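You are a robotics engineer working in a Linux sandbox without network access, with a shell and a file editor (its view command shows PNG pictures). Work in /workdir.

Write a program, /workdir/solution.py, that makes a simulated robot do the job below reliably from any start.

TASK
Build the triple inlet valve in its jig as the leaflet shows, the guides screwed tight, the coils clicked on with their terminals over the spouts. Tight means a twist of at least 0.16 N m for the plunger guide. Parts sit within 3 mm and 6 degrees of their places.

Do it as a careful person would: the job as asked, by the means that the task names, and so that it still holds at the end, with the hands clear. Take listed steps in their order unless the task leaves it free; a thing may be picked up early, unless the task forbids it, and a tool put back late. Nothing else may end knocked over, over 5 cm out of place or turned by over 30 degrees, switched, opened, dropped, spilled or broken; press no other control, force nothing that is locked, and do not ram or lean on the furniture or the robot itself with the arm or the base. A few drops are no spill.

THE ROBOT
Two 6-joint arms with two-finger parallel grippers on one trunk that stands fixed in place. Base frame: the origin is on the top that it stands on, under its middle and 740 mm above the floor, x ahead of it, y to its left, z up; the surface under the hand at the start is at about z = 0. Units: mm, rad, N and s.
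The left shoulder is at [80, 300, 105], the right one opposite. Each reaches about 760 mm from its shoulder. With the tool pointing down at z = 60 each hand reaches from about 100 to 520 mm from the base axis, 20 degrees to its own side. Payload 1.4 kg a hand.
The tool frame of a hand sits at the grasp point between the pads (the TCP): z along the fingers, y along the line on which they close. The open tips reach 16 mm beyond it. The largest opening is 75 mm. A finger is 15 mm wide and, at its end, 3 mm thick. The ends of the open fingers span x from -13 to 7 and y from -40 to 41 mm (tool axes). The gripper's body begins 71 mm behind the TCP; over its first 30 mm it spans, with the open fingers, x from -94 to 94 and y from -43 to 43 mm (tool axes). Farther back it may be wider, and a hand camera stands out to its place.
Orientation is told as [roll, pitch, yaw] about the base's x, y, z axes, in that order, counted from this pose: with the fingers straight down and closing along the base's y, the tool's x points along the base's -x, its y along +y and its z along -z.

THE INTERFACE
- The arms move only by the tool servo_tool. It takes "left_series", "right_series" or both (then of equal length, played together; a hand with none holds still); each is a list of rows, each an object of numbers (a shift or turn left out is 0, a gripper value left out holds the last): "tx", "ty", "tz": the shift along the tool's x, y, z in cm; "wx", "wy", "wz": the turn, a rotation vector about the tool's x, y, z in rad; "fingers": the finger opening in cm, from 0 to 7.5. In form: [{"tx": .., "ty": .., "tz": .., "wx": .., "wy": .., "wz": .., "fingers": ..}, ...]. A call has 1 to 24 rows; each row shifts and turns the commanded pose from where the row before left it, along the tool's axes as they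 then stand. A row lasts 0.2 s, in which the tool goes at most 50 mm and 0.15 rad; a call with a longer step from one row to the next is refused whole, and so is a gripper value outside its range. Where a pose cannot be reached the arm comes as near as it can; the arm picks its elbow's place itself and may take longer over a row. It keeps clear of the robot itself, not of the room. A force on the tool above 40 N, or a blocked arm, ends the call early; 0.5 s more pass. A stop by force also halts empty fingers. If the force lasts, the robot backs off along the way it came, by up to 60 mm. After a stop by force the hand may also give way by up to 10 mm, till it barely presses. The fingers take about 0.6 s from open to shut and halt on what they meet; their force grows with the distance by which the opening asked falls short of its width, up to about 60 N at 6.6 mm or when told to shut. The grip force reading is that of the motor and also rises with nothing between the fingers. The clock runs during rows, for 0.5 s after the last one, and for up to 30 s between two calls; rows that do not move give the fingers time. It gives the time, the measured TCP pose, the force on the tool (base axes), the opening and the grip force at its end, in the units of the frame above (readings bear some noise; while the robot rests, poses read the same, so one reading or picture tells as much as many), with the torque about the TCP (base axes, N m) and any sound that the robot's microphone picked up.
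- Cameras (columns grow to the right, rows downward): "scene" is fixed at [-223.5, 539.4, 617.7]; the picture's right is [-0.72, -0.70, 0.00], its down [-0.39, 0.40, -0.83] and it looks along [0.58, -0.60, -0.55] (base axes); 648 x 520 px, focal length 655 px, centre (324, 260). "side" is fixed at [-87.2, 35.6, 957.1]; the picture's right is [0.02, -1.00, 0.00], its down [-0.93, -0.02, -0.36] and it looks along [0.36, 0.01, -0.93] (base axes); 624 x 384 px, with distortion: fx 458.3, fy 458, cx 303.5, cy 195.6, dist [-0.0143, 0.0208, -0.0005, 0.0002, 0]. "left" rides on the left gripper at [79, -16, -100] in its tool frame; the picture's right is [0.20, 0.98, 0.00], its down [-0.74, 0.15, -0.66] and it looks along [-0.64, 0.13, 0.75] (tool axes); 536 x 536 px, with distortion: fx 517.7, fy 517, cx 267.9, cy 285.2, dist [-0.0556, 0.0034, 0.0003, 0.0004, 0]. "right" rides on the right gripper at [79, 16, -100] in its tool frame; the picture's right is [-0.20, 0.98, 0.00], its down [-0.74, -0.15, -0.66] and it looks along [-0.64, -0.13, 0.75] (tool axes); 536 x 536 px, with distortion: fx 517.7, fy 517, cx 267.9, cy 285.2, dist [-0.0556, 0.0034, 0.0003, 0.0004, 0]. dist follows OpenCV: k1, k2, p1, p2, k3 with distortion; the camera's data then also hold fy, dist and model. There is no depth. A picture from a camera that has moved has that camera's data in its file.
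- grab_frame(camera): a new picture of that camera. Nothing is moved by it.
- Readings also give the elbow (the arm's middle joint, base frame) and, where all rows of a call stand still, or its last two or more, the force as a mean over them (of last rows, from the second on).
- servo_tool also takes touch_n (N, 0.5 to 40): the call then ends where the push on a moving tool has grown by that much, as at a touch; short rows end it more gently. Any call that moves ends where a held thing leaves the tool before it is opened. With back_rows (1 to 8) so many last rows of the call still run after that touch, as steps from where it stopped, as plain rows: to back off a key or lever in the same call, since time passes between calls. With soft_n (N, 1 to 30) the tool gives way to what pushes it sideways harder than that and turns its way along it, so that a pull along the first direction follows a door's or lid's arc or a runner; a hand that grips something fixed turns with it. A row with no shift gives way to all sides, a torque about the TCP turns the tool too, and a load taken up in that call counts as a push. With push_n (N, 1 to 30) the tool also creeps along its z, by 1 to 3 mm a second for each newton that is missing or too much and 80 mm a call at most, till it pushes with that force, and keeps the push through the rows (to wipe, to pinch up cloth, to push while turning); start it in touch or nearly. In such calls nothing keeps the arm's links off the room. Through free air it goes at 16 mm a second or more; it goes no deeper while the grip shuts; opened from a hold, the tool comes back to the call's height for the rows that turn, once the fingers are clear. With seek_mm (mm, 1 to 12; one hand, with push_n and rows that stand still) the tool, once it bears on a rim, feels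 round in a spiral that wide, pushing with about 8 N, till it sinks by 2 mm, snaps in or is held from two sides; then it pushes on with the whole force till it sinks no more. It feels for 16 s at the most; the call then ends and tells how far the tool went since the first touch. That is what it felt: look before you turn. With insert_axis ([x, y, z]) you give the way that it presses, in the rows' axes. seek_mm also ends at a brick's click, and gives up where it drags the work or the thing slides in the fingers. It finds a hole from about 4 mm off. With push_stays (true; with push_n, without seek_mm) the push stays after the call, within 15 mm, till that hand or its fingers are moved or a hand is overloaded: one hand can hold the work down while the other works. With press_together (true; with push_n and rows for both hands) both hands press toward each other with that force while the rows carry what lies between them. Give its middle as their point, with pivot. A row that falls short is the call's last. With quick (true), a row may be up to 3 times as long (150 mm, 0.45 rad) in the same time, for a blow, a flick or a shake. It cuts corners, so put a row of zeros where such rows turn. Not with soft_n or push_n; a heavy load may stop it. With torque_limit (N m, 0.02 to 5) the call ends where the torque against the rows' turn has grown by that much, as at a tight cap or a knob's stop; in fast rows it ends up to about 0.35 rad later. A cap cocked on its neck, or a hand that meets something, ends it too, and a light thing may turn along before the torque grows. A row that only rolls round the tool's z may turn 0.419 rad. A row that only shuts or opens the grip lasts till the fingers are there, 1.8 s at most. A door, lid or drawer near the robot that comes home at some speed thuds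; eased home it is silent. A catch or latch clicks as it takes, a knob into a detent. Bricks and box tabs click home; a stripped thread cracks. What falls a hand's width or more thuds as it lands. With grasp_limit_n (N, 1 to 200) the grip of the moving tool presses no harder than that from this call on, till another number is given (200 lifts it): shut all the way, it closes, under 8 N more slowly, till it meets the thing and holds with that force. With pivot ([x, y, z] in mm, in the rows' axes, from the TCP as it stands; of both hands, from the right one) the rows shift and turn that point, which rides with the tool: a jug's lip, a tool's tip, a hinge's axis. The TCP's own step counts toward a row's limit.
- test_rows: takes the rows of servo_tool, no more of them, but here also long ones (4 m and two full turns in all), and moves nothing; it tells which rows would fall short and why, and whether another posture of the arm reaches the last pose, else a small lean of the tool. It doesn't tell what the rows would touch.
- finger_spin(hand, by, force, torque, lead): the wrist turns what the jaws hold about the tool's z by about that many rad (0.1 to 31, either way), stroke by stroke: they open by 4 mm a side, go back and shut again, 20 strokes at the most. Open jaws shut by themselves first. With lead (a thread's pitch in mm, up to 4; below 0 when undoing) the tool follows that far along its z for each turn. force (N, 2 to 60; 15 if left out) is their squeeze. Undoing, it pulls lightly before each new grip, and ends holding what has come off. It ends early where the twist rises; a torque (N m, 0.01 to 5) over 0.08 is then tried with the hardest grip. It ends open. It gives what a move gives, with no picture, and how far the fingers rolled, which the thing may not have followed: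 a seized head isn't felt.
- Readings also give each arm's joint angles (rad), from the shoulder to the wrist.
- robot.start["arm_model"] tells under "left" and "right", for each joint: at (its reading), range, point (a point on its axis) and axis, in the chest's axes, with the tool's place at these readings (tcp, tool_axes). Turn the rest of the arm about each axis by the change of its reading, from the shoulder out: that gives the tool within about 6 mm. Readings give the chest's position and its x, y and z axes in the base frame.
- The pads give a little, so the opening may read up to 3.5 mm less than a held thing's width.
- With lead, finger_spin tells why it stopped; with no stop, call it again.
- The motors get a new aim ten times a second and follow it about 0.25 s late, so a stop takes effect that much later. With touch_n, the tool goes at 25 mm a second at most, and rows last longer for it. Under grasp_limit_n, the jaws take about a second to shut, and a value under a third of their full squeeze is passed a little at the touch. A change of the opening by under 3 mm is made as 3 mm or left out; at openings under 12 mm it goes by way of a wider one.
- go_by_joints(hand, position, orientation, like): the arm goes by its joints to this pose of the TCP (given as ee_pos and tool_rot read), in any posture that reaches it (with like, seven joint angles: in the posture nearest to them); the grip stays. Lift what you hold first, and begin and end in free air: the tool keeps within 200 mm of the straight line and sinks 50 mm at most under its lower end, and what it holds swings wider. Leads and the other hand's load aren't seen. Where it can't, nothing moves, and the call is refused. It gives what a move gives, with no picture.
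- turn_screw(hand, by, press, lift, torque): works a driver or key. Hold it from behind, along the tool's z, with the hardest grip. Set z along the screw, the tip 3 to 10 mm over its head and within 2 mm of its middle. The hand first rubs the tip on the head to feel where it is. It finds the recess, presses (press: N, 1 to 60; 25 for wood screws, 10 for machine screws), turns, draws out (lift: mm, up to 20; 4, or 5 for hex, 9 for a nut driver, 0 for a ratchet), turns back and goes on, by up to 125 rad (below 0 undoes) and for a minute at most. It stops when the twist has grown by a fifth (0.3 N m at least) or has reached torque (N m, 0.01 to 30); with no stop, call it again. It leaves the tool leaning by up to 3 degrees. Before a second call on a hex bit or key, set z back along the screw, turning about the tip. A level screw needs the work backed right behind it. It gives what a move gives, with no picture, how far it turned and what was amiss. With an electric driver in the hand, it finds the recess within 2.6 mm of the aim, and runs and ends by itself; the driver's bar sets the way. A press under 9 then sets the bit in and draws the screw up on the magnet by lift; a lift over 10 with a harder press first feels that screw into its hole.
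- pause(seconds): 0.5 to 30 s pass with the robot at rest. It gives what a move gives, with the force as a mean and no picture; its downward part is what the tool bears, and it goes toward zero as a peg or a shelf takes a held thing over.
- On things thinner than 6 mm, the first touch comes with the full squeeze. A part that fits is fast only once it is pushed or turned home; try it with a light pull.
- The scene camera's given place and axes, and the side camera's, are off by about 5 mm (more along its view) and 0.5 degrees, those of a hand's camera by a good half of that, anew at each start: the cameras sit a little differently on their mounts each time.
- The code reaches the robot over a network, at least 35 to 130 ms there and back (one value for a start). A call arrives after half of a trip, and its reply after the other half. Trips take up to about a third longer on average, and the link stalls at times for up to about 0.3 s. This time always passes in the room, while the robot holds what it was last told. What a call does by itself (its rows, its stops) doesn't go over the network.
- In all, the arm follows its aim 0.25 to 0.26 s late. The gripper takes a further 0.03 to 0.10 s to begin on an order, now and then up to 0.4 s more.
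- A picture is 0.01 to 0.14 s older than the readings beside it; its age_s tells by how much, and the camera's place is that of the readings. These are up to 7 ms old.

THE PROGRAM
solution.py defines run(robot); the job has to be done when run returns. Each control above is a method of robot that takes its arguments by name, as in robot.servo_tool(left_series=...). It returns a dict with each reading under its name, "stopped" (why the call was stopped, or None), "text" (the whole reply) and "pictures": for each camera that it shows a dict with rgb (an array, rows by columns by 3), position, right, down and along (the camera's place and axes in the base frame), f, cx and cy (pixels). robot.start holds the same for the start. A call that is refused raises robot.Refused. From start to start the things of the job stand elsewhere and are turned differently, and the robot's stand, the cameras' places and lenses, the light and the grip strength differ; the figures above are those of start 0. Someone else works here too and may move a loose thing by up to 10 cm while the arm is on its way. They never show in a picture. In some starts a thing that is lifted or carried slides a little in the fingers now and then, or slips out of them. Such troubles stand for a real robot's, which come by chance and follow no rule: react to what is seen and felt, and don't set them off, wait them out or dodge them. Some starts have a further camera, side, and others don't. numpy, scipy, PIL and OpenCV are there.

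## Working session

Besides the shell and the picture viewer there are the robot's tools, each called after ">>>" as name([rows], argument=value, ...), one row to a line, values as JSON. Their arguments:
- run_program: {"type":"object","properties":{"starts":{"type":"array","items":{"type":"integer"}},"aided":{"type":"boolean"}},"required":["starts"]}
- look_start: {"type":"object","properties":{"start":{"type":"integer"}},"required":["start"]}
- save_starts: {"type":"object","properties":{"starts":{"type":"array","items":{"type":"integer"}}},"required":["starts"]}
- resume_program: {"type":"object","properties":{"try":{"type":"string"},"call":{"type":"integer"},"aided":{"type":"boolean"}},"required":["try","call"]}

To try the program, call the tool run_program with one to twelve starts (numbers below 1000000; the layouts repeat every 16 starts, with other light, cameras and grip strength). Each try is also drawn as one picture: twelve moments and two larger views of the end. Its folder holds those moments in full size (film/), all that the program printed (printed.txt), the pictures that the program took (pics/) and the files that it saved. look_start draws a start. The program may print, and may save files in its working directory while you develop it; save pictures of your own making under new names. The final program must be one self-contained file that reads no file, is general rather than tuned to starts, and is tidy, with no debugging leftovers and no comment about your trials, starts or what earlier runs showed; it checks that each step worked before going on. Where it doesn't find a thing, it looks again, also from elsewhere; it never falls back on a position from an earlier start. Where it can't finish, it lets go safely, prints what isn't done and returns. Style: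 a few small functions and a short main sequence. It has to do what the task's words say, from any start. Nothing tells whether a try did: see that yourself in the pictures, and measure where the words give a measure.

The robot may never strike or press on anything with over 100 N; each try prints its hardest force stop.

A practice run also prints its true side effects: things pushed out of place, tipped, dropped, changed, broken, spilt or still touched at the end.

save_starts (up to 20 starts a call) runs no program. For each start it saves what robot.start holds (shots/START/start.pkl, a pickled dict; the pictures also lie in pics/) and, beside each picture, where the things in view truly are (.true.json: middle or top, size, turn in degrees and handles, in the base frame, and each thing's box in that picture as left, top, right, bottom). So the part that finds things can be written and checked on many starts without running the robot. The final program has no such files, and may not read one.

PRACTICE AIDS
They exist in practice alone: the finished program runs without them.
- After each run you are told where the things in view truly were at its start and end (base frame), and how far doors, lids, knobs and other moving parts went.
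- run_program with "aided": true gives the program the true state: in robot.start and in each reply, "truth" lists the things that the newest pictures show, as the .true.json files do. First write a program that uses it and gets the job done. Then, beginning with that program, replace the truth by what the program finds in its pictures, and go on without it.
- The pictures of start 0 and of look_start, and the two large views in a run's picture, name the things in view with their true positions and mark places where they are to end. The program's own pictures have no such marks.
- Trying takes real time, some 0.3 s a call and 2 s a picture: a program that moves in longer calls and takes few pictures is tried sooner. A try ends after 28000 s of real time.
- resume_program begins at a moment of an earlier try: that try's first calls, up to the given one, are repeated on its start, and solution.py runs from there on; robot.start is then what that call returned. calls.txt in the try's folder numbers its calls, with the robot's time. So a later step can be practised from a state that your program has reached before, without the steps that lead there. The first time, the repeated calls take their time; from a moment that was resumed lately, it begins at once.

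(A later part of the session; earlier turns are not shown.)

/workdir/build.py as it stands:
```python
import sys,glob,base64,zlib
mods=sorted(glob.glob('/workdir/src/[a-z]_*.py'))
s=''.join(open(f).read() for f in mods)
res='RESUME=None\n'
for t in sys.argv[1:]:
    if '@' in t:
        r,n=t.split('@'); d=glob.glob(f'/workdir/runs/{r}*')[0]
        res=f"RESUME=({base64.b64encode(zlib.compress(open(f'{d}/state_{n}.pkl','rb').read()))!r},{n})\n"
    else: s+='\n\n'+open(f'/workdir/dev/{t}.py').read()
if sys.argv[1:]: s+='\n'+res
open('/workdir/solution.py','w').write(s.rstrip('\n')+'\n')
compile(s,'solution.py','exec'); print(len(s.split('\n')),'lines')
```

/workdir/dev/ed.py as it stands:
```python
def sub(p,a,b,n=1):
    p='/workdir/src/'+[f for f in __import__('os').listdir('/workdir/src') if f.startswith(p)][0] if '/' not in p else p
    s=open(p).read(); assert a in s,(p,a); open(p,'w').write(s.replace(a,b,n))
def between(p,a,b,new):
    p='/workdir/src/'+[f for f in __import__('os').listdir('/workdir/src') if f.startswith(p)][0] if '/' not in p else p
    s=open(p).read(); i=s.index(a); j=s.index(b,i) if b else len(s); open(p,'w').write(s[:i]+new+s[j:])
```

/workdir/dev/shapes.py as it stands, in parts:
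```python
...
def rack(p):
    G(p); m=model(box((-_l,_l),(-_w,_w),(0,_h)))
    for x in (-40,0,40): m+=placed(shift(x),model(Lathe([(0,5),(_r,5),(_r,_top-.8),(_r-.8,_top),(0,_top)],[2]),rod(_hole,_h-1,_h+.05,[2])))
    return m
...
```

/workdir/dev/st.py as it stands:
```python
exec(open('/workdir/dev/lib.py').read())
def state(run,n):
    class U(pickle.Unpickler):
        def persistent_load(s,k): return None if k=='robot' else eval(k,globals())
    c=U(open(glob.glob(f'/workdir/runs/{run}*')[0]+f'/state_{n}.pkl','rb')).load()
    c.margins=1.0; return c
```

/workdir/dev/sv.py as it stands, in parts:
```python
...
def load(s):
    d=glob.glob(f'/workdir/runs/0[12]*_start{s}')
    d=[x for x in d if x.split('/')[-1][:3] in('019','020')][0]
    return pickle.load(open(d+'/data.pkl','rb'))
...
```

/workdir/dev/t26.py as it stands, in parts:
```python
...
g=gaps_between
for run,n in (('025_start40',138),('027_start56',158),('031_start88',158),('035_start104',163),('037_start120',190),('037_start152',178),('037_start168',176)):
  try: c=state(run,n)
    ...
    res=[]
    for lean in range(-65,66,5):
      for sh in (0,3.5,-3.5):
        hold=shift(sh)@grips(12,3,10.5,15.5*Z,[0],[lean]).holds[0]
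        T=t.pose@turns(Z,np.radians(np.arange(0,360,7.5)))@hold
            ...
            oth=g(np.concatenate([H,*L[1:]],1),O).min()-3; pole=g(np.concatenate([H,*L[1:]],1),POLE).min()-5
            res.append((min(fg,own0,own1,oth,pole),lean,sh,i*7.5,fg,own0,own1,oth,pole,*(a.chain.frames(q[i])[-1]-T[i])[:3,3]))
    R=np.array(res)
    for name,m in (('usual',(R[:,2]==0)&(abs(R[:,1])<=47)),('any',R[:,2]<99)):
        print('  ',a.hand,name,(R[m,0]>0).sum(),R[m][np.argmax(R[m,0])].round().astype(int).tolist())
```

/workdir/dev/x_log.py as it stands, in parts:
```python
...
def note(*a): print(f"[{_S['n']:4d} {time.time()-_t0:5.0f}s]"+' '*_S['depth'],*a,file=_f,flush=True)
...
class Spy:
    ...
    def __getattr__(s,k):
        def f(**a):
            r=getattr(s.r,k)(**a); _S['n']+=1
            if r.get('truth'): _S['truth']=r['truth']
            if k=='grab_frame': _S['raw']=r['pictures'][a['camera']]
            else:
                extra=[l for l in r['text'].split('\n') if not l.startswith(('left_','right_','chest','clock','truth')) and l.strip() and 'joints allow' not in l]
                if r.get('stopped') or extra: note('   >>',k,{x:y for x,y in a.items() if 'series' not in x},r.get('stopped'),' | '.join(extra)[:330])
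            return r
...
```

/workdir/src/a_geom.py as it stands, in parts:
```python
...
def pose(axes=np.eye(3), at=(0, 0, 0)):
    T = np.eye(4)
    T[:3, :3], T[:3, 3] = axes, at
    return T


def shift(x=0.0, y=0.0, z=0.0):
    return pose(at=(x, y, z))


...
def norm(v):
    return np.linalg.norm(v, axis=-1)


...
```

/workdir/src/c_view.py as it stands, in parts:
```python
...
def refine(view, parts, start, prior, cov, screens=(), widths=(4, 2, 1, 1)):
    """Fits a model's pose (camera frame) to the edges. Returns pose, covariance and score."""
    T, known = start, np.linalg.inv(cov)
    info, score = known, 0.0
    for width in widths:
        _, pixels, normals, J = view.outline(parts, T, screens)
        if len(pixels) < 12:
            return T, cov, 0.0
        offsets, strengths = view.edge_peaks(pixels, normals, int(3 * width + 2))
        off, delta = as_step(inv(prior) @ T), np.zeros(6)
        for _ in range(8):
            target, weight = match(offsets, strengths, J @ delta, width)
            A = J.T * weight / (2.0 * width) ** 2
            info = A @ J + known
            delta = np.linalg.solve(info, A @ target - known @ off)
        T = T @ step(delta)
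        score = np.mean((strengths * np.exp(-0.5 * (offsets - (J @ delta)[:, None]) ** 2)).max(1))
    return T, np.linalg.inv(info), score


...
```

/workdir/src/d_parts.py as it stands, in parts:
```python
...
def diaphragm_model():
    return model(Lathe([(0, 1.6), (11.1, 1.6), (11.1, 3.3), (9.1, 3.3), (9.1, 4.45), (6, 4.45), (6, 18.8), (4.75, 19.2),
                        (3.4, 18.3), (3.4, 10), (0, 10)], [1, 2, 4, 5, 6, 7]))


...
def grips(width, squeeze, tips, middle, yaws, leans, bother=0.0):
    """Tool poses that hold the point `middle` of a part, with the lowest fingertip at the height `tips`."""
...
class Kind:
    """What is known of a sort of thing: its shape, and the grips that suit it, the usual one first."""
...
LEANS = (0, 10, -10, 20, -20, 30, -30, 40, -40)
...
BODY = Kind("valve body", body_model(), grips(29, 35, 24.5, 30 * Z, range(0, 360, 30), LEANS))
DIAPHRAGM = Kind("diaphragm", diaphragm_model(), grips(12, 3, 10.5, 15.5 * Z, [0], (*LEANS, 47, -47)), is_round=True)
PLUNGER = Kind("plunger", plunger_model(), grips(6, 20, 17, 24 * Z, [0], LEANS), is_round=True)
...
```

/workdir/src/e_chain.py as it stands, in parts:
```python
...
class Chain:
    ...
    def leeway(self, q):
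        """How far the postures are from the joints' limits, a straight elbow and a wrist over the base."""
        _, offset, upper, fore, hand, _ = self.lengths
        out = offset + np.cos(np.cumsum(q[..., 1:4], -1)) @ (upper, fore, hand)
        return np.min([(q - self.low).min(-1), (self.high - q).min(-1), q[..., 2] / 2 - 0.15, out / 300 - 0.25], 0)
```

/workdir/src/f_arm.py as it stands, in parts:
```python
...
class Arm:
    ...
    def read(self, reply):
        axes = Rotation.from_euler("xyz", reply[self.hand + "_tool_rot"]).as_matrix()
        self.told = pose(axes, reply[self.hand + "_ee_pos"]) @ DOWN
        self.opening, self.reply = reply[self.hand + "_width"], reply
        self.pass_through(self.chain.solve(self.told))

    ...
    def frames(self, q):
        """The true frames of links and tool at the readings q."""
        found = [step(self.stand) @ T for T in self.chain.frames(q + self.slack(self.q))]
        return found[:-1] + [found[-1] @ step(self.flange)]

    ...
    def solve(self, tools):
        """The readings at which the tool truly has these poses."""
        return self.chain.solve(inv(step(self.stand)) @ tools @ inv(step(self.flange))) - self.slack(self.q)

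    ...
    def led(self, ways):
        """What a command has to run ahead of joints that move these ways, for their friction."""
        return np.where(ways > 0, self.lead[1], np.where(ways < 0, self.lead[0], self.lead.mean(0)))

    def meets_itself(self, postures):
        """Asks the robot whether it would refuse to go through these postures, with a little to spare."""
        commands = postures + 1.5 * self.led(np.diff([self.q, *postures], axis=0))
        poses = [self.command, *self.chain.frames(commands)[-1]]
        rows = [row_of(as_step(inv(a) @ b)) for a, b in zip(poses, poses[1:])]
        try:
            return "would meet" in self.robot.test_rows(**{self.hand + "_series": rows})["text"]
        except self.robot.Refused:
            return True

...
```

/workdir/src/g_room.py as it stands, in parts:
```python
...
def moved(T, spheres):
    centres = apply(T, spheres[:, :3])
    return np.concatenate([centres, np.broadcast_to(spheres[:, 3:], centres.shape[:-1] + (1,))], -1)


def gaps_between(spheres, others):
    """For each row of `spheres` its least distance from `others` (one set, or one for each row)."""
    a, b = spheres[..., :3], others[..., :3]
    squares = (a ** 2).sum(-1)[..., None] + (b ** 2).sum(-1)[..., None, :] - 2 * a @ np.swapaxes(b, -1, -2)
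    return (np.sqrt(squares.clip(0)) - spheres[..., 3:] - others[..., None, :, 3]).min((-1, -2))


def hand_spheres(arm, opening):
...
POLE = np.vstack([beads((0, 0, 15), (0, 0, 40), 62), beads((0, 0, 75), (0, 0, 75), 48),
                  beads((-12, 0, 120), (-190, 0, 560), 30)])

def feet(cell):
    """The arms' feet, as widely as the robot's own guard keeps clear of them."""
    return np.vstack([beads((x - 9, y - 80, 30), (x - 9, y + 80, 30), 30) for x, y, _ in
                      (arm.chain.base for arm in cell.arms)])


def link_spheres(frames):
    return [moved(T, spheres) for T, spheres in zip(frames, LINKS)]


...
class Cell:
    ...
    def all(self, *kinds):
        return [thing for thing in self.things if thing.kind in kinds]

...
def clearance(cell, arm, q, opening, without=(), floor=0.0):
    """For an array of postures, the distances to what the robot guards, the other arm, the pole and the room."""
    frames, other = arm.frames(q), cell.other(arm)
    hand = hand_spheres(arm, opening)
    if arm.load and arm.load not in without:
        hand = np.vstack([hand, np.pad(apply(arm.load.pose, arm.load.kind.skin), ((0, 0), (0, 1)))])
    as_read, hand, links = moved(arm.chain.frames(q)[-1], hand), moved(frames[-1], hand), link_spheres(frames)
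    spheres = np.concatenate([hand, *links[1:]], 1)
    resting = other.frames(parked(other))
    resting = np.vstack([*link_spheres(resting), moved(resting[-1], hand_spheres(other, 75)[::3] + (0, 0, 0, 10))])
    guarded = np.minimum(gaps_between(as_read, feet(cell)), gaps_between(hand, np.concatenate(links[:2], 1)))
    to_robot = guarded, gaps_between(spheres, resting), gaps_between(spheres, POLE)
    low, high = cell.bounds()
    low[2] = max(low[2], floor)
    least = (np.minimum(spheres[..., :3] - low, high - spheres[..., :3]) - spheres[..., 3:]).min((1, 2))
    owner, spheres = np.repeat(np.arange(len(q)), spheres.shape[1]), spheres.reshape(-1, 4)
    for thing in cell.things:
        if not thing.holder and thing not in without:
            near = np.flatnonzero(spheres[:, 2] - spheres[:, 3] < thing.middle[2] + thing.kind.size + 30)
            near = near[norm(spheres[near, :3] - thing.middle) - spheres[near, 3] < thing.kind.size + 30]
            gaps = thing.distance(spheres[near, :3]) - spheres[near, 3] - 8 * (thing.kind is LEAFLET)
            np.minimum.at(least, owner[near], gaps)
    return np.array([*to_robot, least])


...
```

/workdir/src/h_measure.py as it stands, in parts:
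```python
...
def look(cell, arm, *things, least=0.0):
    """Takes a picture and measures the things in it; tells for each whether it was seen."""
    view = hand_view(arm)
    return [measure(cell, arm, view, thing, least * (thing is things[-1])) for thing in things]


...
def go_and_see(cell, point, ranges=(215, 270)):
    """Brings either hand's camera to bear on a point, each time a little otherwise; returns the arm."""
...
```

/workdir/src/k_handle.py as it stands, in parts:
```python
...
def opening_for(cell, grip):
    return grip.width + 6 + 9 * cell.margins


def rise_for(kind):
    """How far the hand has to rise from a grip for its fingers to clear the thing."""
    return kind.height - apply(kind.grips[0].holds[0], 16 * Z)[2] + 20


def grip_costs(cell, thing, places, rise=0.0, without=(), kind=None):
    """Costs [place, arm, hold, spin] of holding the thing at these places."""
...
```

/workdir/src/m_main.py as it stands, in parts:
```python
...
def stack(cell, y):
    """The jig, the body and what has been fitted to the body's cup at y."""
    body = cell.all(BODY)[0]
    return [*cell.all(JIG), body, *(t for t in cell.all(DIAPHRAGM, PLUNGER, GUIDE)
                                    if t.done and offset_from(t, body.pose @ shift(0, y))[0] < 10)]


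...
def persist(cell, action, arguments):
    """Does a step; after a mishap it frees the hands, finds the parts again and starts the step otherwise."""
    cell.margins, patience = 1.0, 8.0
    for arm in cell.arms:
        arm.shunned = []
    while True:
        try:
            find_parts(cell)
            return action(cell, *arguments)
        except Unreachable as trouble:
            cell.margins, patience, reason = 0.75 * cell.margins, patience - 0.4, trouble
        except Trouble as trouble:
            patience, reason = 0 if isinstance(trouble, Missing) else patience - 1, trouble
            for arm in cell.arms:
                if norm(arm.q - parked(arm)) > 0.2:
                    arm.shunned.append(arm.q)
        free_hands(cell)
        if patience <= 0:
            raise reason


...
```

```bash
cd /workdir && python3 - <<'E'
s=open('dev/t26.py').read()
s=s.replace("range(-65,66,5)","(-40,-35,-30,-25,-20,30,35,40,44,47,50,53,56)").replace("for sh in (0,3.5,-3.5):","for sh,tips in ((0,10.5),(3.5,10.5),(-3.5,10.5),(0,13),(2,13),(3.5,13)):").replace("grips(12,3,10.5,15.5*Z","grips(12,3,tips,(tips+5)*Z")
s=s.replace("res.append((min(fg,own0,own1,oth,pole),lean,sh,i*7.5,","S=moved(T[i],hand_spheres(a,20)); fl=(S[:,2]-S[:,3]).min()-3\n            res.append((min(fg,own0,own1,oth,pole,fl),lean,sh,tips,fl,i*7.5,")
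s=s.replace("(R[:,2]==0)&(abs(R[:,1])<=47)),","(R[:,2]==0)&(abs(R[:,1])<=47)&(R[:,3]<11)),('low',R[:,3]<11),")
s=s.replace("('025_start40',138),('027_start56',158),('031_start88',158),","('025_start40',138),").replace("('037_start120',190),","")
open('dev/t26.py','w').write(s)
E
time python3 dev/t26.py
```

```text
025_start40 [  1. 231.  10.]
   left usual 1 [0, 44, 0, 10, 2, 180, 1, 18, 0, 448, 130, 10, -5, 5]
   left low 14 [2, 44, 4, 10, 2, 195, 2, 21, 3, 422, 109, 10, -4, 5]
   left any 35 [2, 44, 4, 13, 4, 195, 2, 21, 2, 422, 110, 10, -4, 5]
   right usual 5 [2, -35, 0, 10, 7, 45, 2, 389, 236, 26, 2, 0, 7, 18]
   right low 15 [3, -35, -4, 10, 7, 52, 3, 371, 247, 27, 3, 1, 7, 18]
   right any 26 [3, -35, -4, 10, 7, 52, 3, 371, 247, 27, 3, 1, 7, 18]
035_start104 [  1. 232.  10.]
   left usual 4 [1, 44, 0, 10, 2, 188, 1, 19, 1, 436, 120, 7, -5, 5]
   left low 24 [2, 35, 4, 10, 8, 172, 3, 18, 2, 456, 137, 8, -5, 4]
   left any 58 [3, 44, 4, 13, 4, 195, 3, 22, 4, 421, 109, 7, -5, 5]
   right usual 9 [2, -35, 0, 10, 7, 45, 2, 389, 236, 27, 3, -1, 6, 18]
   right low 28 [4, -35, -4, 10, 7, 52, 4, 372, 247, 28, 4, 0, 6, 18]
   right any 53 [4, -35, -4, 10, 7, 52, 4, 372, 247, 28, 4, 0, 6, 18]
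037_start152 [  6. 227.  10.]
   left usual 1 [1, 44, 0, 10, 2, 165, 1, 19, 1, 464, 145, 2, 0, 5]
   left low 15 [2, 40, 4, 10, 8, 165, 3, 19, 2, 465, 145, 2, 0, 5]
   left any 40 [2, 40, 4, 10, 8, 165, 3, 19, 2, 465, 145, 2, 0, 5]
   right usual 16 [3, -30, 0, 10, 7, 45, 3, 390, 226, 20, 7, -8, 9, 14]
   right low 48 [6, -30, -4, 10, 7, 45, 6, 389, 227, 23, 7, -8, 9, 15]
   right any 98 [6, -30, -4, 10, 7, 45, 6, 389, 227, 23, 7, -8, 9, 15]
037_start168 [  2. 233.  10.]
   left usual 3 [1, 44, 0, 10, 2, 180, 2, 17, 1, 449, 132, 8, -4, 5]
   left low 18 [2, 44, 4, 10, 2, 195, 2, 20, 4, 423, 111, 8, -4, 6]
   left any 46 [3, 44, 4, 13, 4, 188, 4, 19, 3, 439, 123, 8, -4, 6]
   right usual 7 [1, -35, 0, 10, 7, 52, 1, 374, 246, 25, 4, -1, 5, 13]
   right low 21 [3, -30, -4, 10, 7, 45, 3, 390, 225, 22, 5, -1, 5, 13]
   right any 33 [3, -30, -4, 10, 7, 45, 3, 390, 225, 22, 5, -1, 5, 13]
real	0m13.795s
user	0m13.893s
sys	0m0.072s
```

```bash
cd /workdir && cat > dev/t27.py <<'E'
exec(open('/workdir/dev/st.py').read())
import re
def boxgap(S):
    d=np.stack([abs(S[...,0]-60)-36,abs(abs(S[...,1])-300)-100,S[...,2]-53],-1)
    return (norm(d.clip(0))+d.max(-1).clip(max=0)-S[...,3])
g=gaps_between
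for run in ('038_start8','038_start24'):
  c=state(run,14); o=pickle.load(open(f'/workdir/runs/{run}/probe.pkl','rb'))
  for hand,opening,q0,path,text,qo,P in o:
    if 'short' in text or P[0]<(-1 if hand=='left' else -8): continue
    a=c.arms[hand=='right']; fr=a.chain.frames(path[-4:]); T=fr[-1][-1]; H=moved(fr[-1],hand_spheres(a,20)); L=link_spheres(fr)
    print(hand[0],P.round(),'spin',round(np.degrees(np.arctan2(-T[0,1],T[1,1]))%360),'lean',round(np.degrees(np.arcsin(-T[2,0]))),'foot',boxgap(H).min().round(1),'own',g(H,L[0]).min().round(),g(H,L[1]).min().round(),'pole',g(np.concatenate([H,*L[1:]],1),POLE).min().round(),'floor',(H[...,2]-H[...,3]).min().round())
rows=pickle.load(open('/workdir/dev/probe_rows.pkl','rb'))
HS={(h,o):hand_spheres(c.arms[h=='right'],o) for h in('left','right') for o in (20,75)}
H=np.array([moved(r['fr'][-1],HS[r['hand'],r['opening']]) for r in rows]); bad=np.array([r['bad'] for r in rows])
L=[np.array([link_spheres(r['fr'])[i] for r in rows]) for i in range(5)]
O=np.array([np.vstack(link_spheres(r['fo'])) for r in rows])
F=dict(foot=boxgap(H).min(1),own0=g(H,L[0]),own1=g(H,L[1]),hpole=g(H,POLE),l1pole=g(L[1],POLE),l2pole=g(L[2],POLE),l34pole=g(np.concatenate(L[3:],1),POLE),oth=g(np.concatenate([H,*L[1:]],1),O))
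A=np.array(list(F.values()))
for i,k in enumerate(F):
    rest=np.delete(A,i,0).min(0)>14
    print(k,[f'{lo}:{(m&bad).sum()}/{m.sum()}' for lo in range(-18,27,3) for m in [rest&(A[i]>=lo)&(A[i]<lo+3)] if m.any()])
E
python3 dev/t27.py
```

```text
l [ -0. 223.  -7.] spin 163 lean -20 foot 13.4 own 13.0 12.0 pole 140.0 floor 4.0
l [  7. 219.  -5.] spin 194 lean -40 foot 7.9 own 30.0 4.0 pole 108.0 floor 5.0
l [  7. 222.  -6.] spin 171 lean -50 foot 10.4 own 32.0 5.0 pole 142.0 floor -13.0
l [  1. 208.  -1.] spin 159 lean -10 foot 11.2 own 12.0 38.0 pole 125.0 floor 10.0
l [  6. 215.  -6.] spin 178 lean 0 foot 9.7 own 4.0 21.0 pole 120.0 floor 5.0
l [ 12. 224.  -5.] spin 190 lean -60 foot 7.7 own 31.0 12.0 pole 117.0 floor -32.0
l [ -0. 207.   4.] spin 237 lean -30 foot 9.7 own 37.0 13.0 pole 3.0 floor 15.0
l [  3. 246.   6.] spin 189 lean -50 foot 14.5 own 19.0 0.0 pole 144.0 floor -1.0
l [  4. 236.  -2.] spin 202 lean -50 foot 11.6 own 27.0 7.0 pole 110.0 floor -9.0
l [  1. 229.   6.] spin 220 lean -50 foot 11.5 own 35.0 13.0 pole 64.0 floor -1.0
l [  5. 230.   2.] spin 205 lean -40 foot 8.0 own 29.0 -0.0 pole 102.0 floor 13.0
l [ 11. 220.  -5.] spin 182 lean -60 foot 10.0 own 33.0 12.0 pole 127.0 floor -31.0
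l [ -0. 224.   7.] spin 210 lean -50 foot 14.1 own 37.0 13.0 pole 85.0 floor 0.0
l [ -1. 230.  -5.] spin 240 lean -30 foot 10.1 own 20.0 5.0 pole 20.0 floor 6.0
l [  2. 208.   6.] spin 187 lean -30 foot 13.6 own 30.0 12.0 pole 112.0 floor 17.0
l [  7. 240.   0.] spin 189 lean -60 foot 12.6 own 22.0 6.0 pole 137.0 floor -26.0
r [ -6. 210.  -2.] spin 91 lean 30 foot 6.7 own 310.0 249.0 pole 13.0 floor 8.0
r [ -2. 207.   2.] spin 98 lean 30 foot 3.7 own 302.0 244.0 pole 9.0 floor 12.0
r [ -6. 216.   7.] spin 96 lean 30 foot 5.5 own 313.0 241.0 pole 20.0 floor 18.0
l [  9. 211.  -8.] spin 185 lean -60 foot 11.3 own 42.0 17.0 pole 115.0 floor -35.0
l [  3. 211.  -1.] spin 159 lean -20 foot 9.7 own 19.0 28.0 pole 131.0 floor 10.0
l [  3. 231.  -3.] spin 244 lean -40 foot 6.7 own 33.0 12.0 pole 1.0 floor 8.0
l [  4. 223. -10.] spin 209 lean -40 foot 8.5 own 32.0 5.0 pole 87.0 floor 1.0
l [  6. 210.  -6.] spin 178 lean -20 foot 9.6 own 13.0 11.0 pole 118.0 floor 5.0
l [ 10. 240.  -7.] spin 177 lean -50 foot 8.8 own 17.0 -4.0 pole 152.0 floor -14.0
l [  1. 212.   5.] spin 163 lean -10 foot 12.3 own 14.0 32.0 pole 128.0 floor 16.0
r [ -7. 221.  -1.] spin 88 lean 20 foot 7.6 own 334.0 186.0 pole 26.0 floor 9.0
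r [ -4. 221.   7.] spin 92 lean 30 foot 4.7 own 318.0 242.0 pole 24.0 floor 18.0
r [ -6. 213.   4.] spin 92 lean 20 foot 6.4 own 323.0 188.0 pole 32.0 floor 14.0
r [ -6. 207.   0.] spin 115 lean 50 foot 1.6 own 295.0 285.0 pole 2.0 floor 10.0
r [ -8. 231.   6.] spin 67 lean 30 foot 11.8 own 360.0 247.0 pole 22.0 floor 17.0
foot ['-15:3/3', '-12:12/12', '-9:16/16', '-6:21/21', '-3:78/85', '0:65/104', '3:59/125', '6:17/137', '9:8/117', '12:2/91', '15:0/81', '18:0/65', '21:2/86', '24:2/59']
own0 ['-12:2/2', '-9:3/3', '-6:6/8', '-3:24/27', '0:55/70', '3:37/93', '6:16/143', '9:1/135', '12:0/116', '15:0/65', '18:0/53', '21:0/30', '24:0/28']
own1 ['-12:2/2', '-9:7/11', '-6:14/40', '-3:16/42', '0:17/77', '3:15/64', '6:1/46', '9:0/65', '12:0/32', '15:0/36', '18:0/39', '21:0/37', '24:0/21']
hpole ['-18:29/31', '-15:45/61', '-12:55/75', '-9:43/86', '-6:44/106', '-3:34/131', '0:14/115', '3:10/113', '6:0/95', '9:1/103', '12:0/87', '15:1/89', '18:0/96', '21:0/101', '24:0/85']
l1pole []
l2pole ['-15:1/1', '-12:4/4', '-9:3/3', '-6:1/1', '-3:1/3', '0:0/3', '3:1/3', '6:0/5', '9:0/4', '12:0/1', '15:0/4', '18:0/4', '21:0/14', '24:0/6']
l34pole ['-12:1/1', '-9:4/5', '-6:3/5', '-3:8/11', '0:8/15', '3:8/11', '6:6/18', '9:7/29', '12:1/34', '15:0/21', '18:0/18', '21:0/21', '24:0/10']
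oth ['-9:1/1', '-6:4/4', '-3:6/6', '0:8/8', '3:12/16', '6:19/34', '9:18/38', '12:13/30', '15:22/60', '18:15/58', '21:8/69', '24:2/53']
```

```bash
cd /workdir && python3 - <<'E'
exec(open('/workdir/dev/ed.py').read())
between('g_','def feet(cell):','def link_spheres',
'''def gaps_to_feet(cell, spheres):
    """Like gaps_between, for the boxes round the arms' feet that the robot's own guard keeps the hands out of."""
    feet = np.array([arm.chain.base * (1, 1, 0) for arm in cell.arms])
    beyond = abs(spheres[..., :3] - feet[:, None, None]) - (36, 100, 53)
    return (norm(beyond.clip(0)) + beyond.max(-1).clip(max=0) - spheres[..., 3] - 5).min((0, 2))


''')
sub('g_','gaps_between(as_read, feet(cell))','gaps_to_feet(cell, as_read)')
sub('f_','''would refuse to go through these postures, with a little to spare."""
        commands = postures + 1.5 * self.led(''','''would refuse to go through these postures."""
        commands = postures + self.led(''')
sub('d_','''DIAPHRAGM = Kind("diaphragm", diaphragm_model(), grips(12, 3, 10.5, 15.5 * Z, [0], (*LEANS, 47, -47)), is_round=True)''',
'''DIAPHRAGM = Kind("diaphragm", diaphragm_model(), grips(12, 3, 10.5, 15.5 * Z, [0], (*LEANS, 45, -45)),
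                 grips(12, 3, 8, (4, 0, 13), [0], (30, 36, 42), 5), is_round=True)''')
sub('m_','patience - 0.4, trouble','patience - 0.25, trouble')
E
sed -n '/def gaps_to_feet/,/^def folded/p' src/g_room.py
grep -h ">>" runs/0{27,31,34,35,37}_start*/log.txt | grep -v test_rows | sed 's/^\[[^]]*\] *//' | sed 's/[0-9.]\+/N/g' | cut -c1-150 | sort | uniq -c | sort -rn | head -30
```

```text
def gaps_to_feet(cell, spheres):
    """Like gaps_between, for the boxes round the arms' feet that the robot's own guard keeps the hands out of."""
    feet = np.array([arm.chain.base * (1, 1, 0) for arm in cell.arms])
    beyond = abs(spheres[..., :3] - feet[:, None, None]) - (36, 100, 53)
    return (norm(beyond.clip(0)) + beyond.max(-1).clip(max=0) - spheres[..., 3] - 5).min((0, 2))


def link_spheres(frames):
    return [moved(T, spheres) for T, spheres in zip(frames, LINKS)]


def folded(arm, swing):
    435 >> servo_tool {} None stops so far: N, the hardest at N N
    104 >> servo_tool {} None heard: snap
     64 >> servo_tool {'torque_limit': N} stopped in row N (left hand): the torque grew by the amount asked; the commanded pose is now the measured one stoppe
     47 >> servo_tool {'grasp_limit_n': N} None stops so far: N, the hardest at N N
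     45 >> servo_tool {'torque_limit': N} stopped in row N (right hand): the torque grew by the amount asked; the commanded pose is now the measured one stopp
     37 >> servo_tool {} None right hand out of reach, approached as far as the arm can: row N (row N: the arm would meet the robot's body; short by N mm and 
     28 >> servo_tool {'torque_limit': N} None stops so far: N, the hardest at N N
      4 >> servo_tool {} None right hand out of reach, approached as far as the arm can: row N (row N: the arm would meet the other arm; short by N mm and N r
      3 >> servo_tool {} None heard: snap | stops so far: N, the hardest at N N
      2 >> servo_tool {} stopped in row N (left hand): the held thing left the tool; the commanded pose is now the measured one stopped in row N (left hand): 
      2 >> servo_tool {} None the left upper arm leant on something, up to N N
      2 >> servo_tool {'torque_limit': N} stopped in row N (left hand): the torque grew by the amount asked; the commanded pose is now the measured one stops 
      2 >> servo_tool {'grasp_limit_n': N} None right hand out of reach, approached as far as the arm can: row N (row N: the arm would meet the robot's body; 
      1 >> servo_tool {} stopped in row N (right hand): the held thing left the tool; the commanded pose is now the measured one stopped in row N (right hand)
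      1 >> servo_tool {} None heard: thud, thud
      1 >> servo_tool {} None heard: thud
      1 >> servo_tool {'torque_limit': N} stopped in row N (right hand): the torque grew by the amount asked; the commanded pose is now the measured one stops
      1 >> servo_tool {'grasp_limit_n': N} stopped in row N (right hand): the force on the tool passed its limit at N N (the readings are from after the stop)
```

```bash
cd /workdir && cat src/i_survey.py src/j_search.py
```

```text
# ---------------------------------------------------------------- finding things by colour

TABLE = np.stack(np.meshgrid(np.arange(-75, 690, 3.0), np.arange(-690, 690, 3.0), [12.0], indexing="ij"), -1)[:, :, 0]
RIM = turns(Z, np.arange(8) * np.pi / 4)[:, :3, 0]
BLOBS = {BODY: ("pale", 22, 0.33), DIAPHRAGM: ("blue", 6, 0.2), COIL: ("red", 9, 0.08), GUIDE: ("dark", 10, 0.38),
         PLUNGER: ("other", 4, 0.11)}


@functools.lru_cache(maxsize=1)
def colours(view):
    """Masks of a picture by colour, judged against the green of the table."""
    logs = np.log(cv2.GaussianBlur(view.rgb, (0, 0), 0.8) + 8)
    tint = logs[..., 1:2] - logs[..., ::2]
    greenish = (tint > (0.15, 0.03)).all(-1)
    tint -= np.median(tint[greenish], 0) if greenish.mean() > 0.02 else (0.28, 0.15)
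    table = norm(tint) < 0.14
    light = logs.mean(-1) - np.median(logs[table] if table.any() else logs)
    red, blue = -tint[..., 0], -tint[..., 1]
    plain = ~table & (red < 0.55) & (abs(blue) < 0.35)
    return dict(table=table, other=~table, light=light > 0, pale=plain & (light > -0.05), dark=plain & (light < -0.3),
                blue=(blue > 0.35) & (red < 0.1), red=(red > 0.7) & (blue > -0.5), yellow=(blue < -0.5) & (red < 0.7))


def covered(view, groups):
    """The mask of what lies behind the convex hulls of these groups of spheres."""
    mask = np.zeros_like(view.screened)
    for spheres in groups:
        spheres = moved(inv(view.pose), spheres)
        ahead, behind = spheres[spheres[:, 2] > 20], spheres[spheres[:, 2] <= 20, None]
        cuts = ahead + (behind - ahead) * (ahead[:, 2:3] - 20) / (ahead - behind)[..., 2:3]
        spheres = np.vstack([ahead, cuts.reshape(-1, 4)])[:, None]
        if len(spheres):
            pixels = view.project((spheres[..., :3] + spheres[..., 3:] * RIM).reshape(-1, 3))
            cv2.fillConvexPoly(mask, cv2.convexHull(np.int32(pixels)), 1)
    return mask


def hull(T, corners, pad):
    return np.c_[apply(T, corners), np.full(len(corners), pad)]


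def robot_hulls(cell, viewer=None):
    """Groups of spheres that take in the robot; of the viewing arm's hand only the fingers."""
    groups, fingers = [POLE[:3], POLE[3:]], []
    for arm in cell.arms:
        foot = hull(shift(*arm.chain.base[:2]), list(itertools.product((-36, 36), (-100, 100), (0,))), 0)
        groups += [foot, *link_spheres(arm.frames(arm.q))[:2 if arm is viewer else 5]]
        if arm is viewer:
            fingers = [hull(arm.tool @ at, solid.corners, 1.5) for solid, at in fingers_model(arm.opening)]
        else:
            groups.append(moved(arm.tool, hand_spheres(arm, arm.opening)))
    return [spheres + (0, 0, 0, 14) for spheres in groups] + fingers


def fixed_views(cell):
    """New pictures from the fixed cameras, with the robot screened off."""
    views = [View(cell.robot.grab_frame(camera=name)["pictures"][name])
             for name in ("scene", "side") if name in cell.robot.start["pictures"]]
    for view in views:
        view.screened = covered(view, robot_hulls(cell))
    return views


def sample(view, mask, points):
    """A mask's values where these points of the room lie in the picture."""
    pixels = view.project(apply(inv(view.pose), points.reshape(-1, points.shape[-2], 3)))
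    return cv2.remap(np.float32(mask), np.float32(pixels), None, cv2.INTER_LINEAR).reshape(points.shape[:-1])


def locate(views, marks, xs, ys):
    """How well marks (colour, weight, points) suit one camera's pictures at best, and at which pose on the table."""
    places = np.array([shift(x, y) for x in np.arange(*xs, 8) for y in np.arange(*ys, 8)])
    places = places[:, None] @ turns(Z, np.radians(np.arange(-18, 19, 3)))
    masks = [{name: mask & (view.screened == 0) for name, mask in colours(view).items()} for view in views]
    score = 0
    for colour, weight, points in marks:
        mask = np.any([found[colour] for found in masks], 0)
        score += weight * np.array([sample(views[0], mask, apply(row, points)).mean(-1) for row in places])
    return score.max(), level(places[score > score.max() - 0.03].mean(0))


def edge_marks(kind, margin):
    """Marks just inside the edges of a thing's first block, and just outside, where the table shows."""
    corners = kind.parts[0][0].corners
    points = np.vstack([edge[0] for edge in kind.parts[0][0].edges(None, kind.size / 4)])
    away = margin * (points - corners.mean(0)) / np.ptp(corners, axis=0) * (2, 2, 0)
    return [("table", -2, points - away), ("table", 1, points + away)]


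def blobs(cell, view, kinds, pad):
    """Kinds and places of the colour blobs that stand on the table and are none of the known things."""
    def behind(things):
        return covered(view, [hull(t.world, t.kind.corners, pad * (1 + (t.kind is LEAFLET))) for t in things]) > 0

    free = (view.screened == 0) & ~behind(t for t in cell.things if t.kind is not RACK)
    masks, found, rack = colours(view), [], behind(cell.all(RACK))
    masks = dict(masks, dark=masks["dark"] & ~rack, other=masks["other"] & (~rack | masks["light"]))

    def share(mask, sigma):
        return cv2.GaussianBlur(sample(view, mask & free, TABLE), (0, 0), sigma / 3)

    on_table = share(masks["table"], 45) > 0.5 * share(free, 45)
    on_table[[0, -1]] = False
    for kind in kinds:
        colour, sigma, least = BLOBS[kind]
        mass = share(masks[colour], sigma)
        peaks = (mass == cv2.dilate(mass, np.ones((sigma + 7,) * 2))) & (mass > least) & on_table
        found += [(kind, place * (1, 1, 0)) for place in TABLE[peaks]]
    return found
# ---------------------------------------------------------------- taking stock

ROUGHLY = spread(12, 12, 0.2, 0.1, 0.1, 2.5)
IN_RACK = spread(1, 1, 0.2, 1.5, 1.5, 1)
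FIXTURES = ((JIG, edge_marks(JIG, 8) + [("yellow", 0.3, beads((-42, -40, 8), (-42, 40, 8), 20)[:, :3])], (120, 420), 0.4),
            (RACK, edge_marks(RACK, 8) + [("dark", 0.5, beads((-50, 0, 8), (50, 0, 8), 20)[:, :3])], (120, 420), 0.4),
            (LEAFLET, edge_marks(LEAFLET, 8), (400, 730), 0.1))


def find_fixtures(cell):
    """Swings the folded arms about till the fixed cameras show the fixtures; returns poses and pictures."""
    views, mounts = [fixed_views(cell)], {arm: [] for arm in cell.arms}
    for swing in (0, 105, 50, -25, 80, 25):
        for arm in cell.arms:
            arm.set_fingers(75)
            if not arm.follow([folded(arm, swing * DEG)], 42):
                raise Trouble("the arm was stopped on its way")
            mounts[arm].append(fit_mount(arm))
        views.append(fixed_views(cell))
        found = [max((locate(camera, marks, xs, (-420, 420)) for camera in zip(*views)), key=first)
                 for _, marks, xs, _ in FIXTURES if len(views) > 3]
        if found and all(score > least for (score, _), (*_, least) in zip(found, FIXTURES)):
            for arm in cell.arms:
                arm.mount = max(mounts[arm], key=first)[1]
            return [at for _, at in found], [view for some in views for view in some]
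    raise Trouble("the jig, the rack or the leaflet is not in sight")


def survey(cell):
    """Finds the jig, the rack and the leaflet, and sets both arms against the jig."""
    places, views = find_fixtures(cell)
    jig, rack, _ = (cell.add(kind, at, ROUGHLY) for (kind, *_), at in zip(FIXTURES, places))
    for arm in cell.arms:
        calibrate(cell, arm, jig)
    cell.belief.pin(jig)
    if not any(look(cell, go_and_see(cell, rack.middle, (250, 280)), jig, rack, least=0.72)[1] for _ in range(8)):
        raise Trouble("the rack is not seen by the hands")
    cell.lost = [(kind, jig.middle * (1, 1, 0)) for kind in (BODY, *3 * (DIAPHRAGM, PLUNGER, GUIDE, COIL))]
    cell.hints = [blob for view in views for blob in blobs(cell, view, (BODY, DIAPHRAGM, GUIDE, COIL), 14)]


def rack_holes(cell):
    return [rack.pose @ shift(x, 0, 5) for rack in cell.all(RACK) for x in (-40, 0, 40)]


def floor_under(cell, place):
    return RACK.height * any(rack.distance(np.r_[place[:2], 5])[0] < 0 for rack in cell.all(RACK))


def flat_poses(cell, rest, place):
    """The poses in which a part may rest near a place, on the table or on the rack."""
    return [shift(*place[:2], z) @ turn(Z * yaw * DEG) @ shift(*-rest.middle[:2])
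            for z in {floor_under(cell, near) for near in place + 12 * RIM}
            for yaw in np.arange(0, 360, 360 if rest.is_round else 7.5)]


def askew_poses(cell, rest, at):
    """The like, with their covariances, for a part that leans on something or a plunger in a hole's mouth."""
    holes = [hole for hole in rack_holes(cell) if rest.upright is PLUNGER and norm((hole - at)[:2, 3]) < 30]
    return ([(rest, at @ shift(z=2) @ turn(Y * tilt * DEG), spread(6, 6, 3, 4, 8, 10))
             for tilt in (-10, 0, 10) if rest is not PLUNGER]
            + [(PLUNGER, hole @ shift(z=5) @ spin @ turn(Y * 18 * DEG), spread(0.7, 0.7, 2, 8, 8, 1))
               for hole in holes for spin in PLUNGER.spins[::2]])


def suits_plunger(view, at):
    """Whether the picture gleams where a plunger would have its head, and is no lighter at its black band."""
    band, beyond = sample(view, view.rgb.mean(2), apply(at, [2.5 * Z, 31.7 * Z]))
    return band < 1.3 * beyond and sample(view, colours(view)["light"], apply(at, 2 * RIM + 29.5 * Z)).max() > 0.5


def identify(cell, arm, view, kind, place):
    """Tries the ways in which a part may lie near a place, and keeps the best if it fits the picture."""
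    thing, camera = cell.add(kind, shift(*place), ON_TABLE), view.pose
    screens = screens_for(cell, arm, thing, camera)
    pixels_per_mm = view.K[0, 0] / norm(place - camera[:3, 3])

    def slid(rest, at, reach=12 + kind.size / 4):
        return slide(view, rest.parts, inv(camera) @ at, reach * pixels_per_mm, screens)

    def tried(rest, at, cov=None):
        start = slid(rest, at) if cov is None else slid(rest, at, 3)
        fit, _, score = refine(view, rest.parts, start[1], inv(camera) @ at,
                               spread(15, 15, 1.5, 0.7, 0.7, 10) if cov is None else cov, screens, (4, 3, 2, 1, 1))
        fit = camera @ fit
        score *= kind is not PLUNGER or suits_plunger(view, fit @ rest.lie)
        if cov is not None:
            return score, rest, fit
        floor = floor_under(cell, apply(fit, rest.middle))
        return score * (abs(floor - at[2, 3]) < 1), rest, shift(z=floor) @ level(fit)

    fits = []
    for rest in kind.rests:
        poses = sorted(flat_poses(cell, rest, place), key=lambda at: -slid(rest, at)[0])
        found = [tried(rest, at) for at in poses[:5]]
        flipped = max(found, key=first)[2] @ shift(*rest.middle) @ turn(Z * np.pi) @ shift(*-rest.middle)
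        fits += found + ([] if rest.is_round else [tried(rest, flipped)])
    score, thing.kind, at = max(fits, key=first)
    rivals = [other for other, rest, there in fits if rest is not thing.kind
              or not rest.is_round and abs(yaw_of(inv(at) @ there)) > 0.5]
    thing.fits = fits
    thing.put(at, spread(4, 4, 0.2, 0.2, 0.2, 3))
    askew = max((tried(*one) for one in askew_poses(cell, thing.kind, at)), key=first, default=[0])
    if askew[0] > score + 0.08:
        thing.kind = askew[1]
        thing.put(askew[2], spread(4, 4, 2, 3, 3, 3))
    least = max(max(rivals, default=0) + 0.05, 0.42)
    return keep_if_seen(cell, arm, view, thing, least if max(score, askew[0]) > 0.2 else np.inf)


def keep_if_seen(cell, arm, view, thing, least):
    """Strikes a newly added part off the list of lost ones if the picture bears it out."""
    if measure(cell, arm, view, thing, least):
        del cell.lost[[kind for kind, _ in cell.lost].index(thing.kind.upright)]
        return True
    cell.things.remove(thing)
    return False


def is_wanted(cell, kind, place):
    """Whether a part of this kind is lost, and the place not that of a known one."""
    apart, over = 6 if kind is PLUNGER else 14, place * (1, 1, 0) + np.outer((4, 12, 20), Z)
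    return kind in dict(cell.lost) and all(thing.distance(over).min() > apart * (thing.kind.upright is kind)
                                           for thing in cell.things if thing.kind.grips)


def search_at(cell, point):
    """Looks at a point and takes stock of the lost parts round it; returns a test for what was well in sight."""
    arm = go_and_see(cell, point + 12 * Z)
    view = hand_view(arm)
    view.screened |= covered(view, robot_hulls(cell, arm))
    for thing in cell.all(JIG, RACK, LEAFLET):
        measure(cell, arm, view, thing)
    view.pose = arm.tool @ arm.mount

    def in_sight(place, size=25):
        rim = apply(inv(view.pose), place + 12 * Z + 0.8 * size * RIM)
        return norm(place - point) < 30 or (view.shows(view.project(rim)).all() and norm(rim).max() < 370)

    for hole in rack_holes(cell):
        if is_wanted(cell, PLUNGER, hole[:3, 3]) and in_sight(hole[:3, 3], PLUNGER.size):
            keep_if_seen(cell, arm, view, cell.add(PLUNGER, hole, IN_RACK), 0.43)
    cell.hints = [(kind, place) for kind, place in cell.hints if not in_sight(place, kind.size)]
    for kind in BLOBS:
        sought = kind in dict(cell.lost) and (kind is not PLUNGER or len(dict(cell.lost)) == 1)
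        holes = [hole[:3, 3] for hole in rack_holes(cell) if kind is PLUNGER and in_sight(hole[:3, 3])]
        for place in holes + [place for _, place in blobs(cell, view, [kind], 4)] if sought else ():
            if is_wanted(cell, kind, place) and sum(norm(place - failed) < 25 for failed in cell.failures) < 3:
                if in_sight(place, kind.size) and not identify(cell, arm, view, kind, place):
                    cell.failures.append(place)
                cell.hints.append((kind, place))
    return in_sight


def comb_table(cell):
    """Looks for the lost parts: where colour blobs hint at them, and then all over the table."""
    unseen = [place * (1, 1, 0) for place in TABLE[25::22, 10::22].reshape(-1, 3)]
    cell.hints += 9 * [(PLUNGER, hole[:3, 3]) for hole in rack_holes(cell)]
    cell.hints += cell.lost
    cell.failures, cell.floor = [], UNKNOWN_HEIGHT
    while cell.lost and unseen:
        hints = [place for kind, place in cell.hints if is_wanted(cell, kind, place)]
        if hints:
            point = max(hints, key=lambda place: np.sum(norm(hints - place) < 30))
        else:
            point = min(unseen, key=lambda place: norm(place - cell.lost[0][1]))
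        try:
            in_sight = search_at(cell, point)
        except Unreachable:
            cell.hints = [hint for hint in cell.hints if norm(hint[1] - point) > 30]
            unseen = [place for place in unseen if norm(place - point) > 30]
        else:
            unseen = [place for place in unseen if not in_sight(place)]


def find_parts(cell):
    for _ in range(2):
        if cell.lost:
            comb_table(cell)
    if cell.lost:
        raise Missing("a " + cell.lost[0][0].name + " is nowhere to be seen")
    cell.floor, cell.hints = 0.0, []
```

```bash
cd /workdir && python3 - <<'E'
exec(open('/workdir/dev/ed.py').read())
sub('j_','''    if not any(look(cell, go_and_see(cell, rack.middle, (250, 280)), jig, rack, least=0.72)[1] for _ in range(8)):
        raise''','''    for _ in range(8):
        with contextlib.suppress(Trouble):
            if look(cell, go_and_see(cell, rack.middle, (250, 280)), jig, rack, least=0.72)[1]:
                break
    else:
        raise''')
s=open('dev/x_log.py').read()
s=s.replace("if r.get('stopped') or extra: note(","if k=='test_rows': note('   test_rows',(r['text'].split('(row')[1][:75] if '(row' in r['text'] else 'ok'))\n                elif r.get('stopped') or extra: note(")
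open('dev/x_log.py','w').write(s)
E
grep -l "leant on" runs/*/log.txt; cat dev/sum.sh; python3 build.py x_log x_full; cat > dev/t28.py <<'E'
exec(open('/workdir/dev/st.py').read())
for run,n in (('035_start104',163),('037_start168',176)):
  c=state(run,n); t=min(c.all(DIAPHRAGM),key=lambda t:norm(t.middle-(5,228,10)))
  for m in (1,.4):
    c.margins=m; C=grip_costs(c,t,[t.pose])[0]
    for side in (0,1):
      a=c.arms[side]; print(run,m,a.hand,np.isfinite(C[side]).sum())
      for k in np.argsort(C[side].ravel())[:3]:
        h,s=np.unravel_index(k,C[side].shape)
        if np.isinf(C[side,h,s]): break
        T=t.pose@t.kind.spins[s]@t.kind.holds[h][1]; q=a.solve(np.array([T,shift(z=rise_for(DIAPHRAGM))@T]))
        print('   ',C[side,h,s].round(1),h,s,q[0],a.chain.leeway(q).min().round(2),clearance(c,a,q,opening_for(c,t.kind.grips[0]),[t]).min(1).round().tolist())
E
python3 dev/t28.py
```

```text
runs/035_start104/log.txt
#!/bin/bash
for d in /workdir/runs/$1*; do echo "== $(basename $d) $(grep -c STEP $d/log.txt) steps, $(tail -1 $d/log.txt | cut -c1-14) $(head -c 200 $d/printed.txt)"; awk '/STEP/{s=$0; sub(/.*STEP /,"",s)} /TROUBLE/{m=$0; sub(/.* : /,"",m); if(m!=last||$2!=ln) print substr($0,1,13),s,"::",m; last=m; ln=$2} />>/&&!/torque grew/&&!/heard: snap *$/{m=$0; sub(/.*>> /,"",m); print substr($0,1,13),s,">>",substr(m,1,170)}' $d/log.txt | head -${2:-14}; grep -A40 Traceback $d/log.txt | tail -5; done
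2003 lines
035_start104 1 left 19
    19.9 1 12 [-2.6  -1.95  2.32  1.36  0.08  0.53] 0.23 [-2.0, 454.0, 138.0, 11.0]
    20.3 7 11 [-2.95 -1.39  2.17  1.45  0.27  0.35] 0.07 [-0.0, 472.0, 151.0, 11.0]
    20.5 11 11 [-2.91 -1.58  2.23  1.4   0.22  0.43] 0.11 [1.0, 472.0, 150.0, 8.0]
035_start104 1 right 4
    21.2 8 5 [ 1.75 -0.96  1.23  0.6  -0.29  0.25] 0.43 [-1.0, 31.0, 13.0, 10.0]
    29.0 8 4 [ 1.79 -0.9   1.11  0.76 -0.46  0.51] 0.37 [0.0, 35.0, 4.0, 10.0]
    31.0 10 5 [ 1.77 -1.01  1.36  0.44 -0.32  0.23] 0.5 [-1.0, 33.0, 5.0, 10.0]
035_start104 0.4 left 25
    18.6 7 11 [-2.95 -1.39  2.17  1.45  0.27  0.35] 0.07 [1.0, 474.0, 154.0, 11.0]
    19.9 1 12 [-2.6  -1.95  2.32  1.36  0.08  0.53] 0.23 [-2.0, 454.0, 138.0, 11.0]
    20.5 11 11 [-2.91 -1.58  2.23  1.4   0.22  0.43] 0.11 [1.0, 474.0, 152.0, 8.0]
035_start104 0.4 right 6
    14.5 8 5 [ 1.75 -0.96  1.23  0.6  -0.29  0.25] 0.43 [1.0, 31.0, 13.0, 10.0]
    18.8 6 4 [ 1.75 -0.76  0.81  1.06 -0.33  0.52] 0.2 [-0.0, 16.0, 20.0, 10.0]
    23.8 8 4 [ 1.79 -0.9   1.11  0.76 -0.46  0.51] 0.37 [3.0, 35.0, 4.0, 10.0]
037_start168 1 left 16
    19.9 7 12 [-2.79 -1.35  2.12  1.48  0.21  0.27] 0.17 [1.0, 461.0, 141.0, 11.0]
    20.8 13 13 [-2.63 -1.25  2.03  1.51  0.16  0.19] 0.14 [2.0, 437.0, 123.0, 6.0]
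    21.1 1 12 [-2.61 -1.96  2.33  1.37  0.08  0.52] 0.22 [-2.0, 454.0, 139.0, 11.0]
037_start168 1 right 4
    23.7 8 5 [ 1.75 -0.95  1.23  0.6  -0.29  0.26] 0.43 [-2.0, 29.0, 15.0, 10.0]
    27.4 8 4 [ 1.79 -0.89  1.11  0.76 -0.46  0.52] 0.37 [-0.0, 33.0, 6.0, 10.0]
    30.0 10 5 [ 1.77 -1.    1.37  0.44 -0.33  0.24] 0.5 [-2.0, 31.0, 6.0, 10.0]
037_start168 0.4 left 18
    19.9 7 12 [-2.79 -1.35  2.12  1.48  0.21  0.27] 0.17 [1.0, 461.0, 143.0, 11.0]
    20.3 13 13 [-2.63 -1.25  2.03  1.51  0.16  0.19] 0.14 [3.0, 437.0, 123.0, 6.0]
    21.0 1 12 [-2.61 -1.96  2.33  1.37  0.08  0.52] 0.22 [-2.0, 454.0, 139.0, 11.0]
037_start168 0.4 right 5
    16.5 8 5 [ 1.75 -0.95  1.23  0.6  -0.29  0.26] 0.43 [0.0, 29.0, 15.0, 10.0]
    21.6 8 4 [ 1.79 -0.89  1.11  0.76 -0.46  0.52] 0.37 [2.0, 33.0, 6.0, 10.0]
    21.8 6 4 [ 1.75 -0.76  0.82  1.05 -0.34  0.53] 0.21 [-0.0, 13.0, 21.0, 10.0]
```

```bash
cd /workdir && grep -n -B12 -A3 "leant on" runs/035_start104/log.txt | cut -c1-230 | head -44
```

```text
230-[ 170   417s]    fingers 75 -> 75.0 0.0 crept [0.2  0.39 0.31]
231-[ 171   417s]     >> servo_tool {} None right hand out of reach, approached as far as the arm can: row 3 (row 3: the arm would meet the other arm; short by 5.0 mm and 0.017 rad)
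232-[ 171   417s]  FOLLOW failed [ 1.62 -1.03  1.03  0.93 -0.44  0.44] -> [[ 1.62 -1.03  1.01  0.95 -0.44  0.44]
233- [ 1.62 -1.03  0.99  0.97 -0.44  0.44]
234- [ 1.62 -1.03  0.97  0.99 -0.44  0.44]
235- [ 1.62 -1.03  0.95  1.01 -0.44  0.44]
236- [ 1.62 -1.03  0.92  1.03 -0.44  0.44]
237- [ 1.62 -1.03  0.9   1.05 -0.44  0.44]
238- [ 1.62 -1.03  0.88  1.07 -0.44  0.44]
239- [ 1.62 -1.02  0.85  1.09 -0.44  0.44]
240- [ 1.62 -1.02  0.83  1.11 -0.44  0.44]
241- [ 1.62 -1.01  0.8   1.14 -0.44  0.44]] at [ 1.62 -1.03  1.    0.93 -0.44  0.44] [1.621, 0.539, 0.0, 1.243, 0.688, 2.012, 0.442]
242:[ 172   418s]     >> servo_tool {} None the left upper arm leant on something, up to 11 N
243-[ 172   418s]    fingers 75 -> 74.5 0.1 crept [ 1.91 -3.08  0.38]
244-[ 172   418s] find_parts
245-[ 172   419s] fetch diaphragm@[  1. 232.  10.]
246-[ 172   422s]  pick right diaphragm@[  1. 232.  10.]
247-[ 172   422s]   reach_for right diaphragm@[  1. 232.  10.]
248:[ 173   423s]       >> servo_tool {} None the left upper arm leant on something, up to 5 N
249-[ 173   423s]      fingers 27.0 -> 27.0 0.1 crept [ 0.39 -0.89  0.23]
250-[ 177   427s]      see diaphragm ok s=0.69  (-0.2 0.1 -0.3 0.0 -0.1 0.0)
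251-[ 178   428s]      glide [ -3. 227.  42.] err (-3.3 3.4 4.9 1.2 0.3 0.1) F [-1.7, 5.6, 1.5]
```

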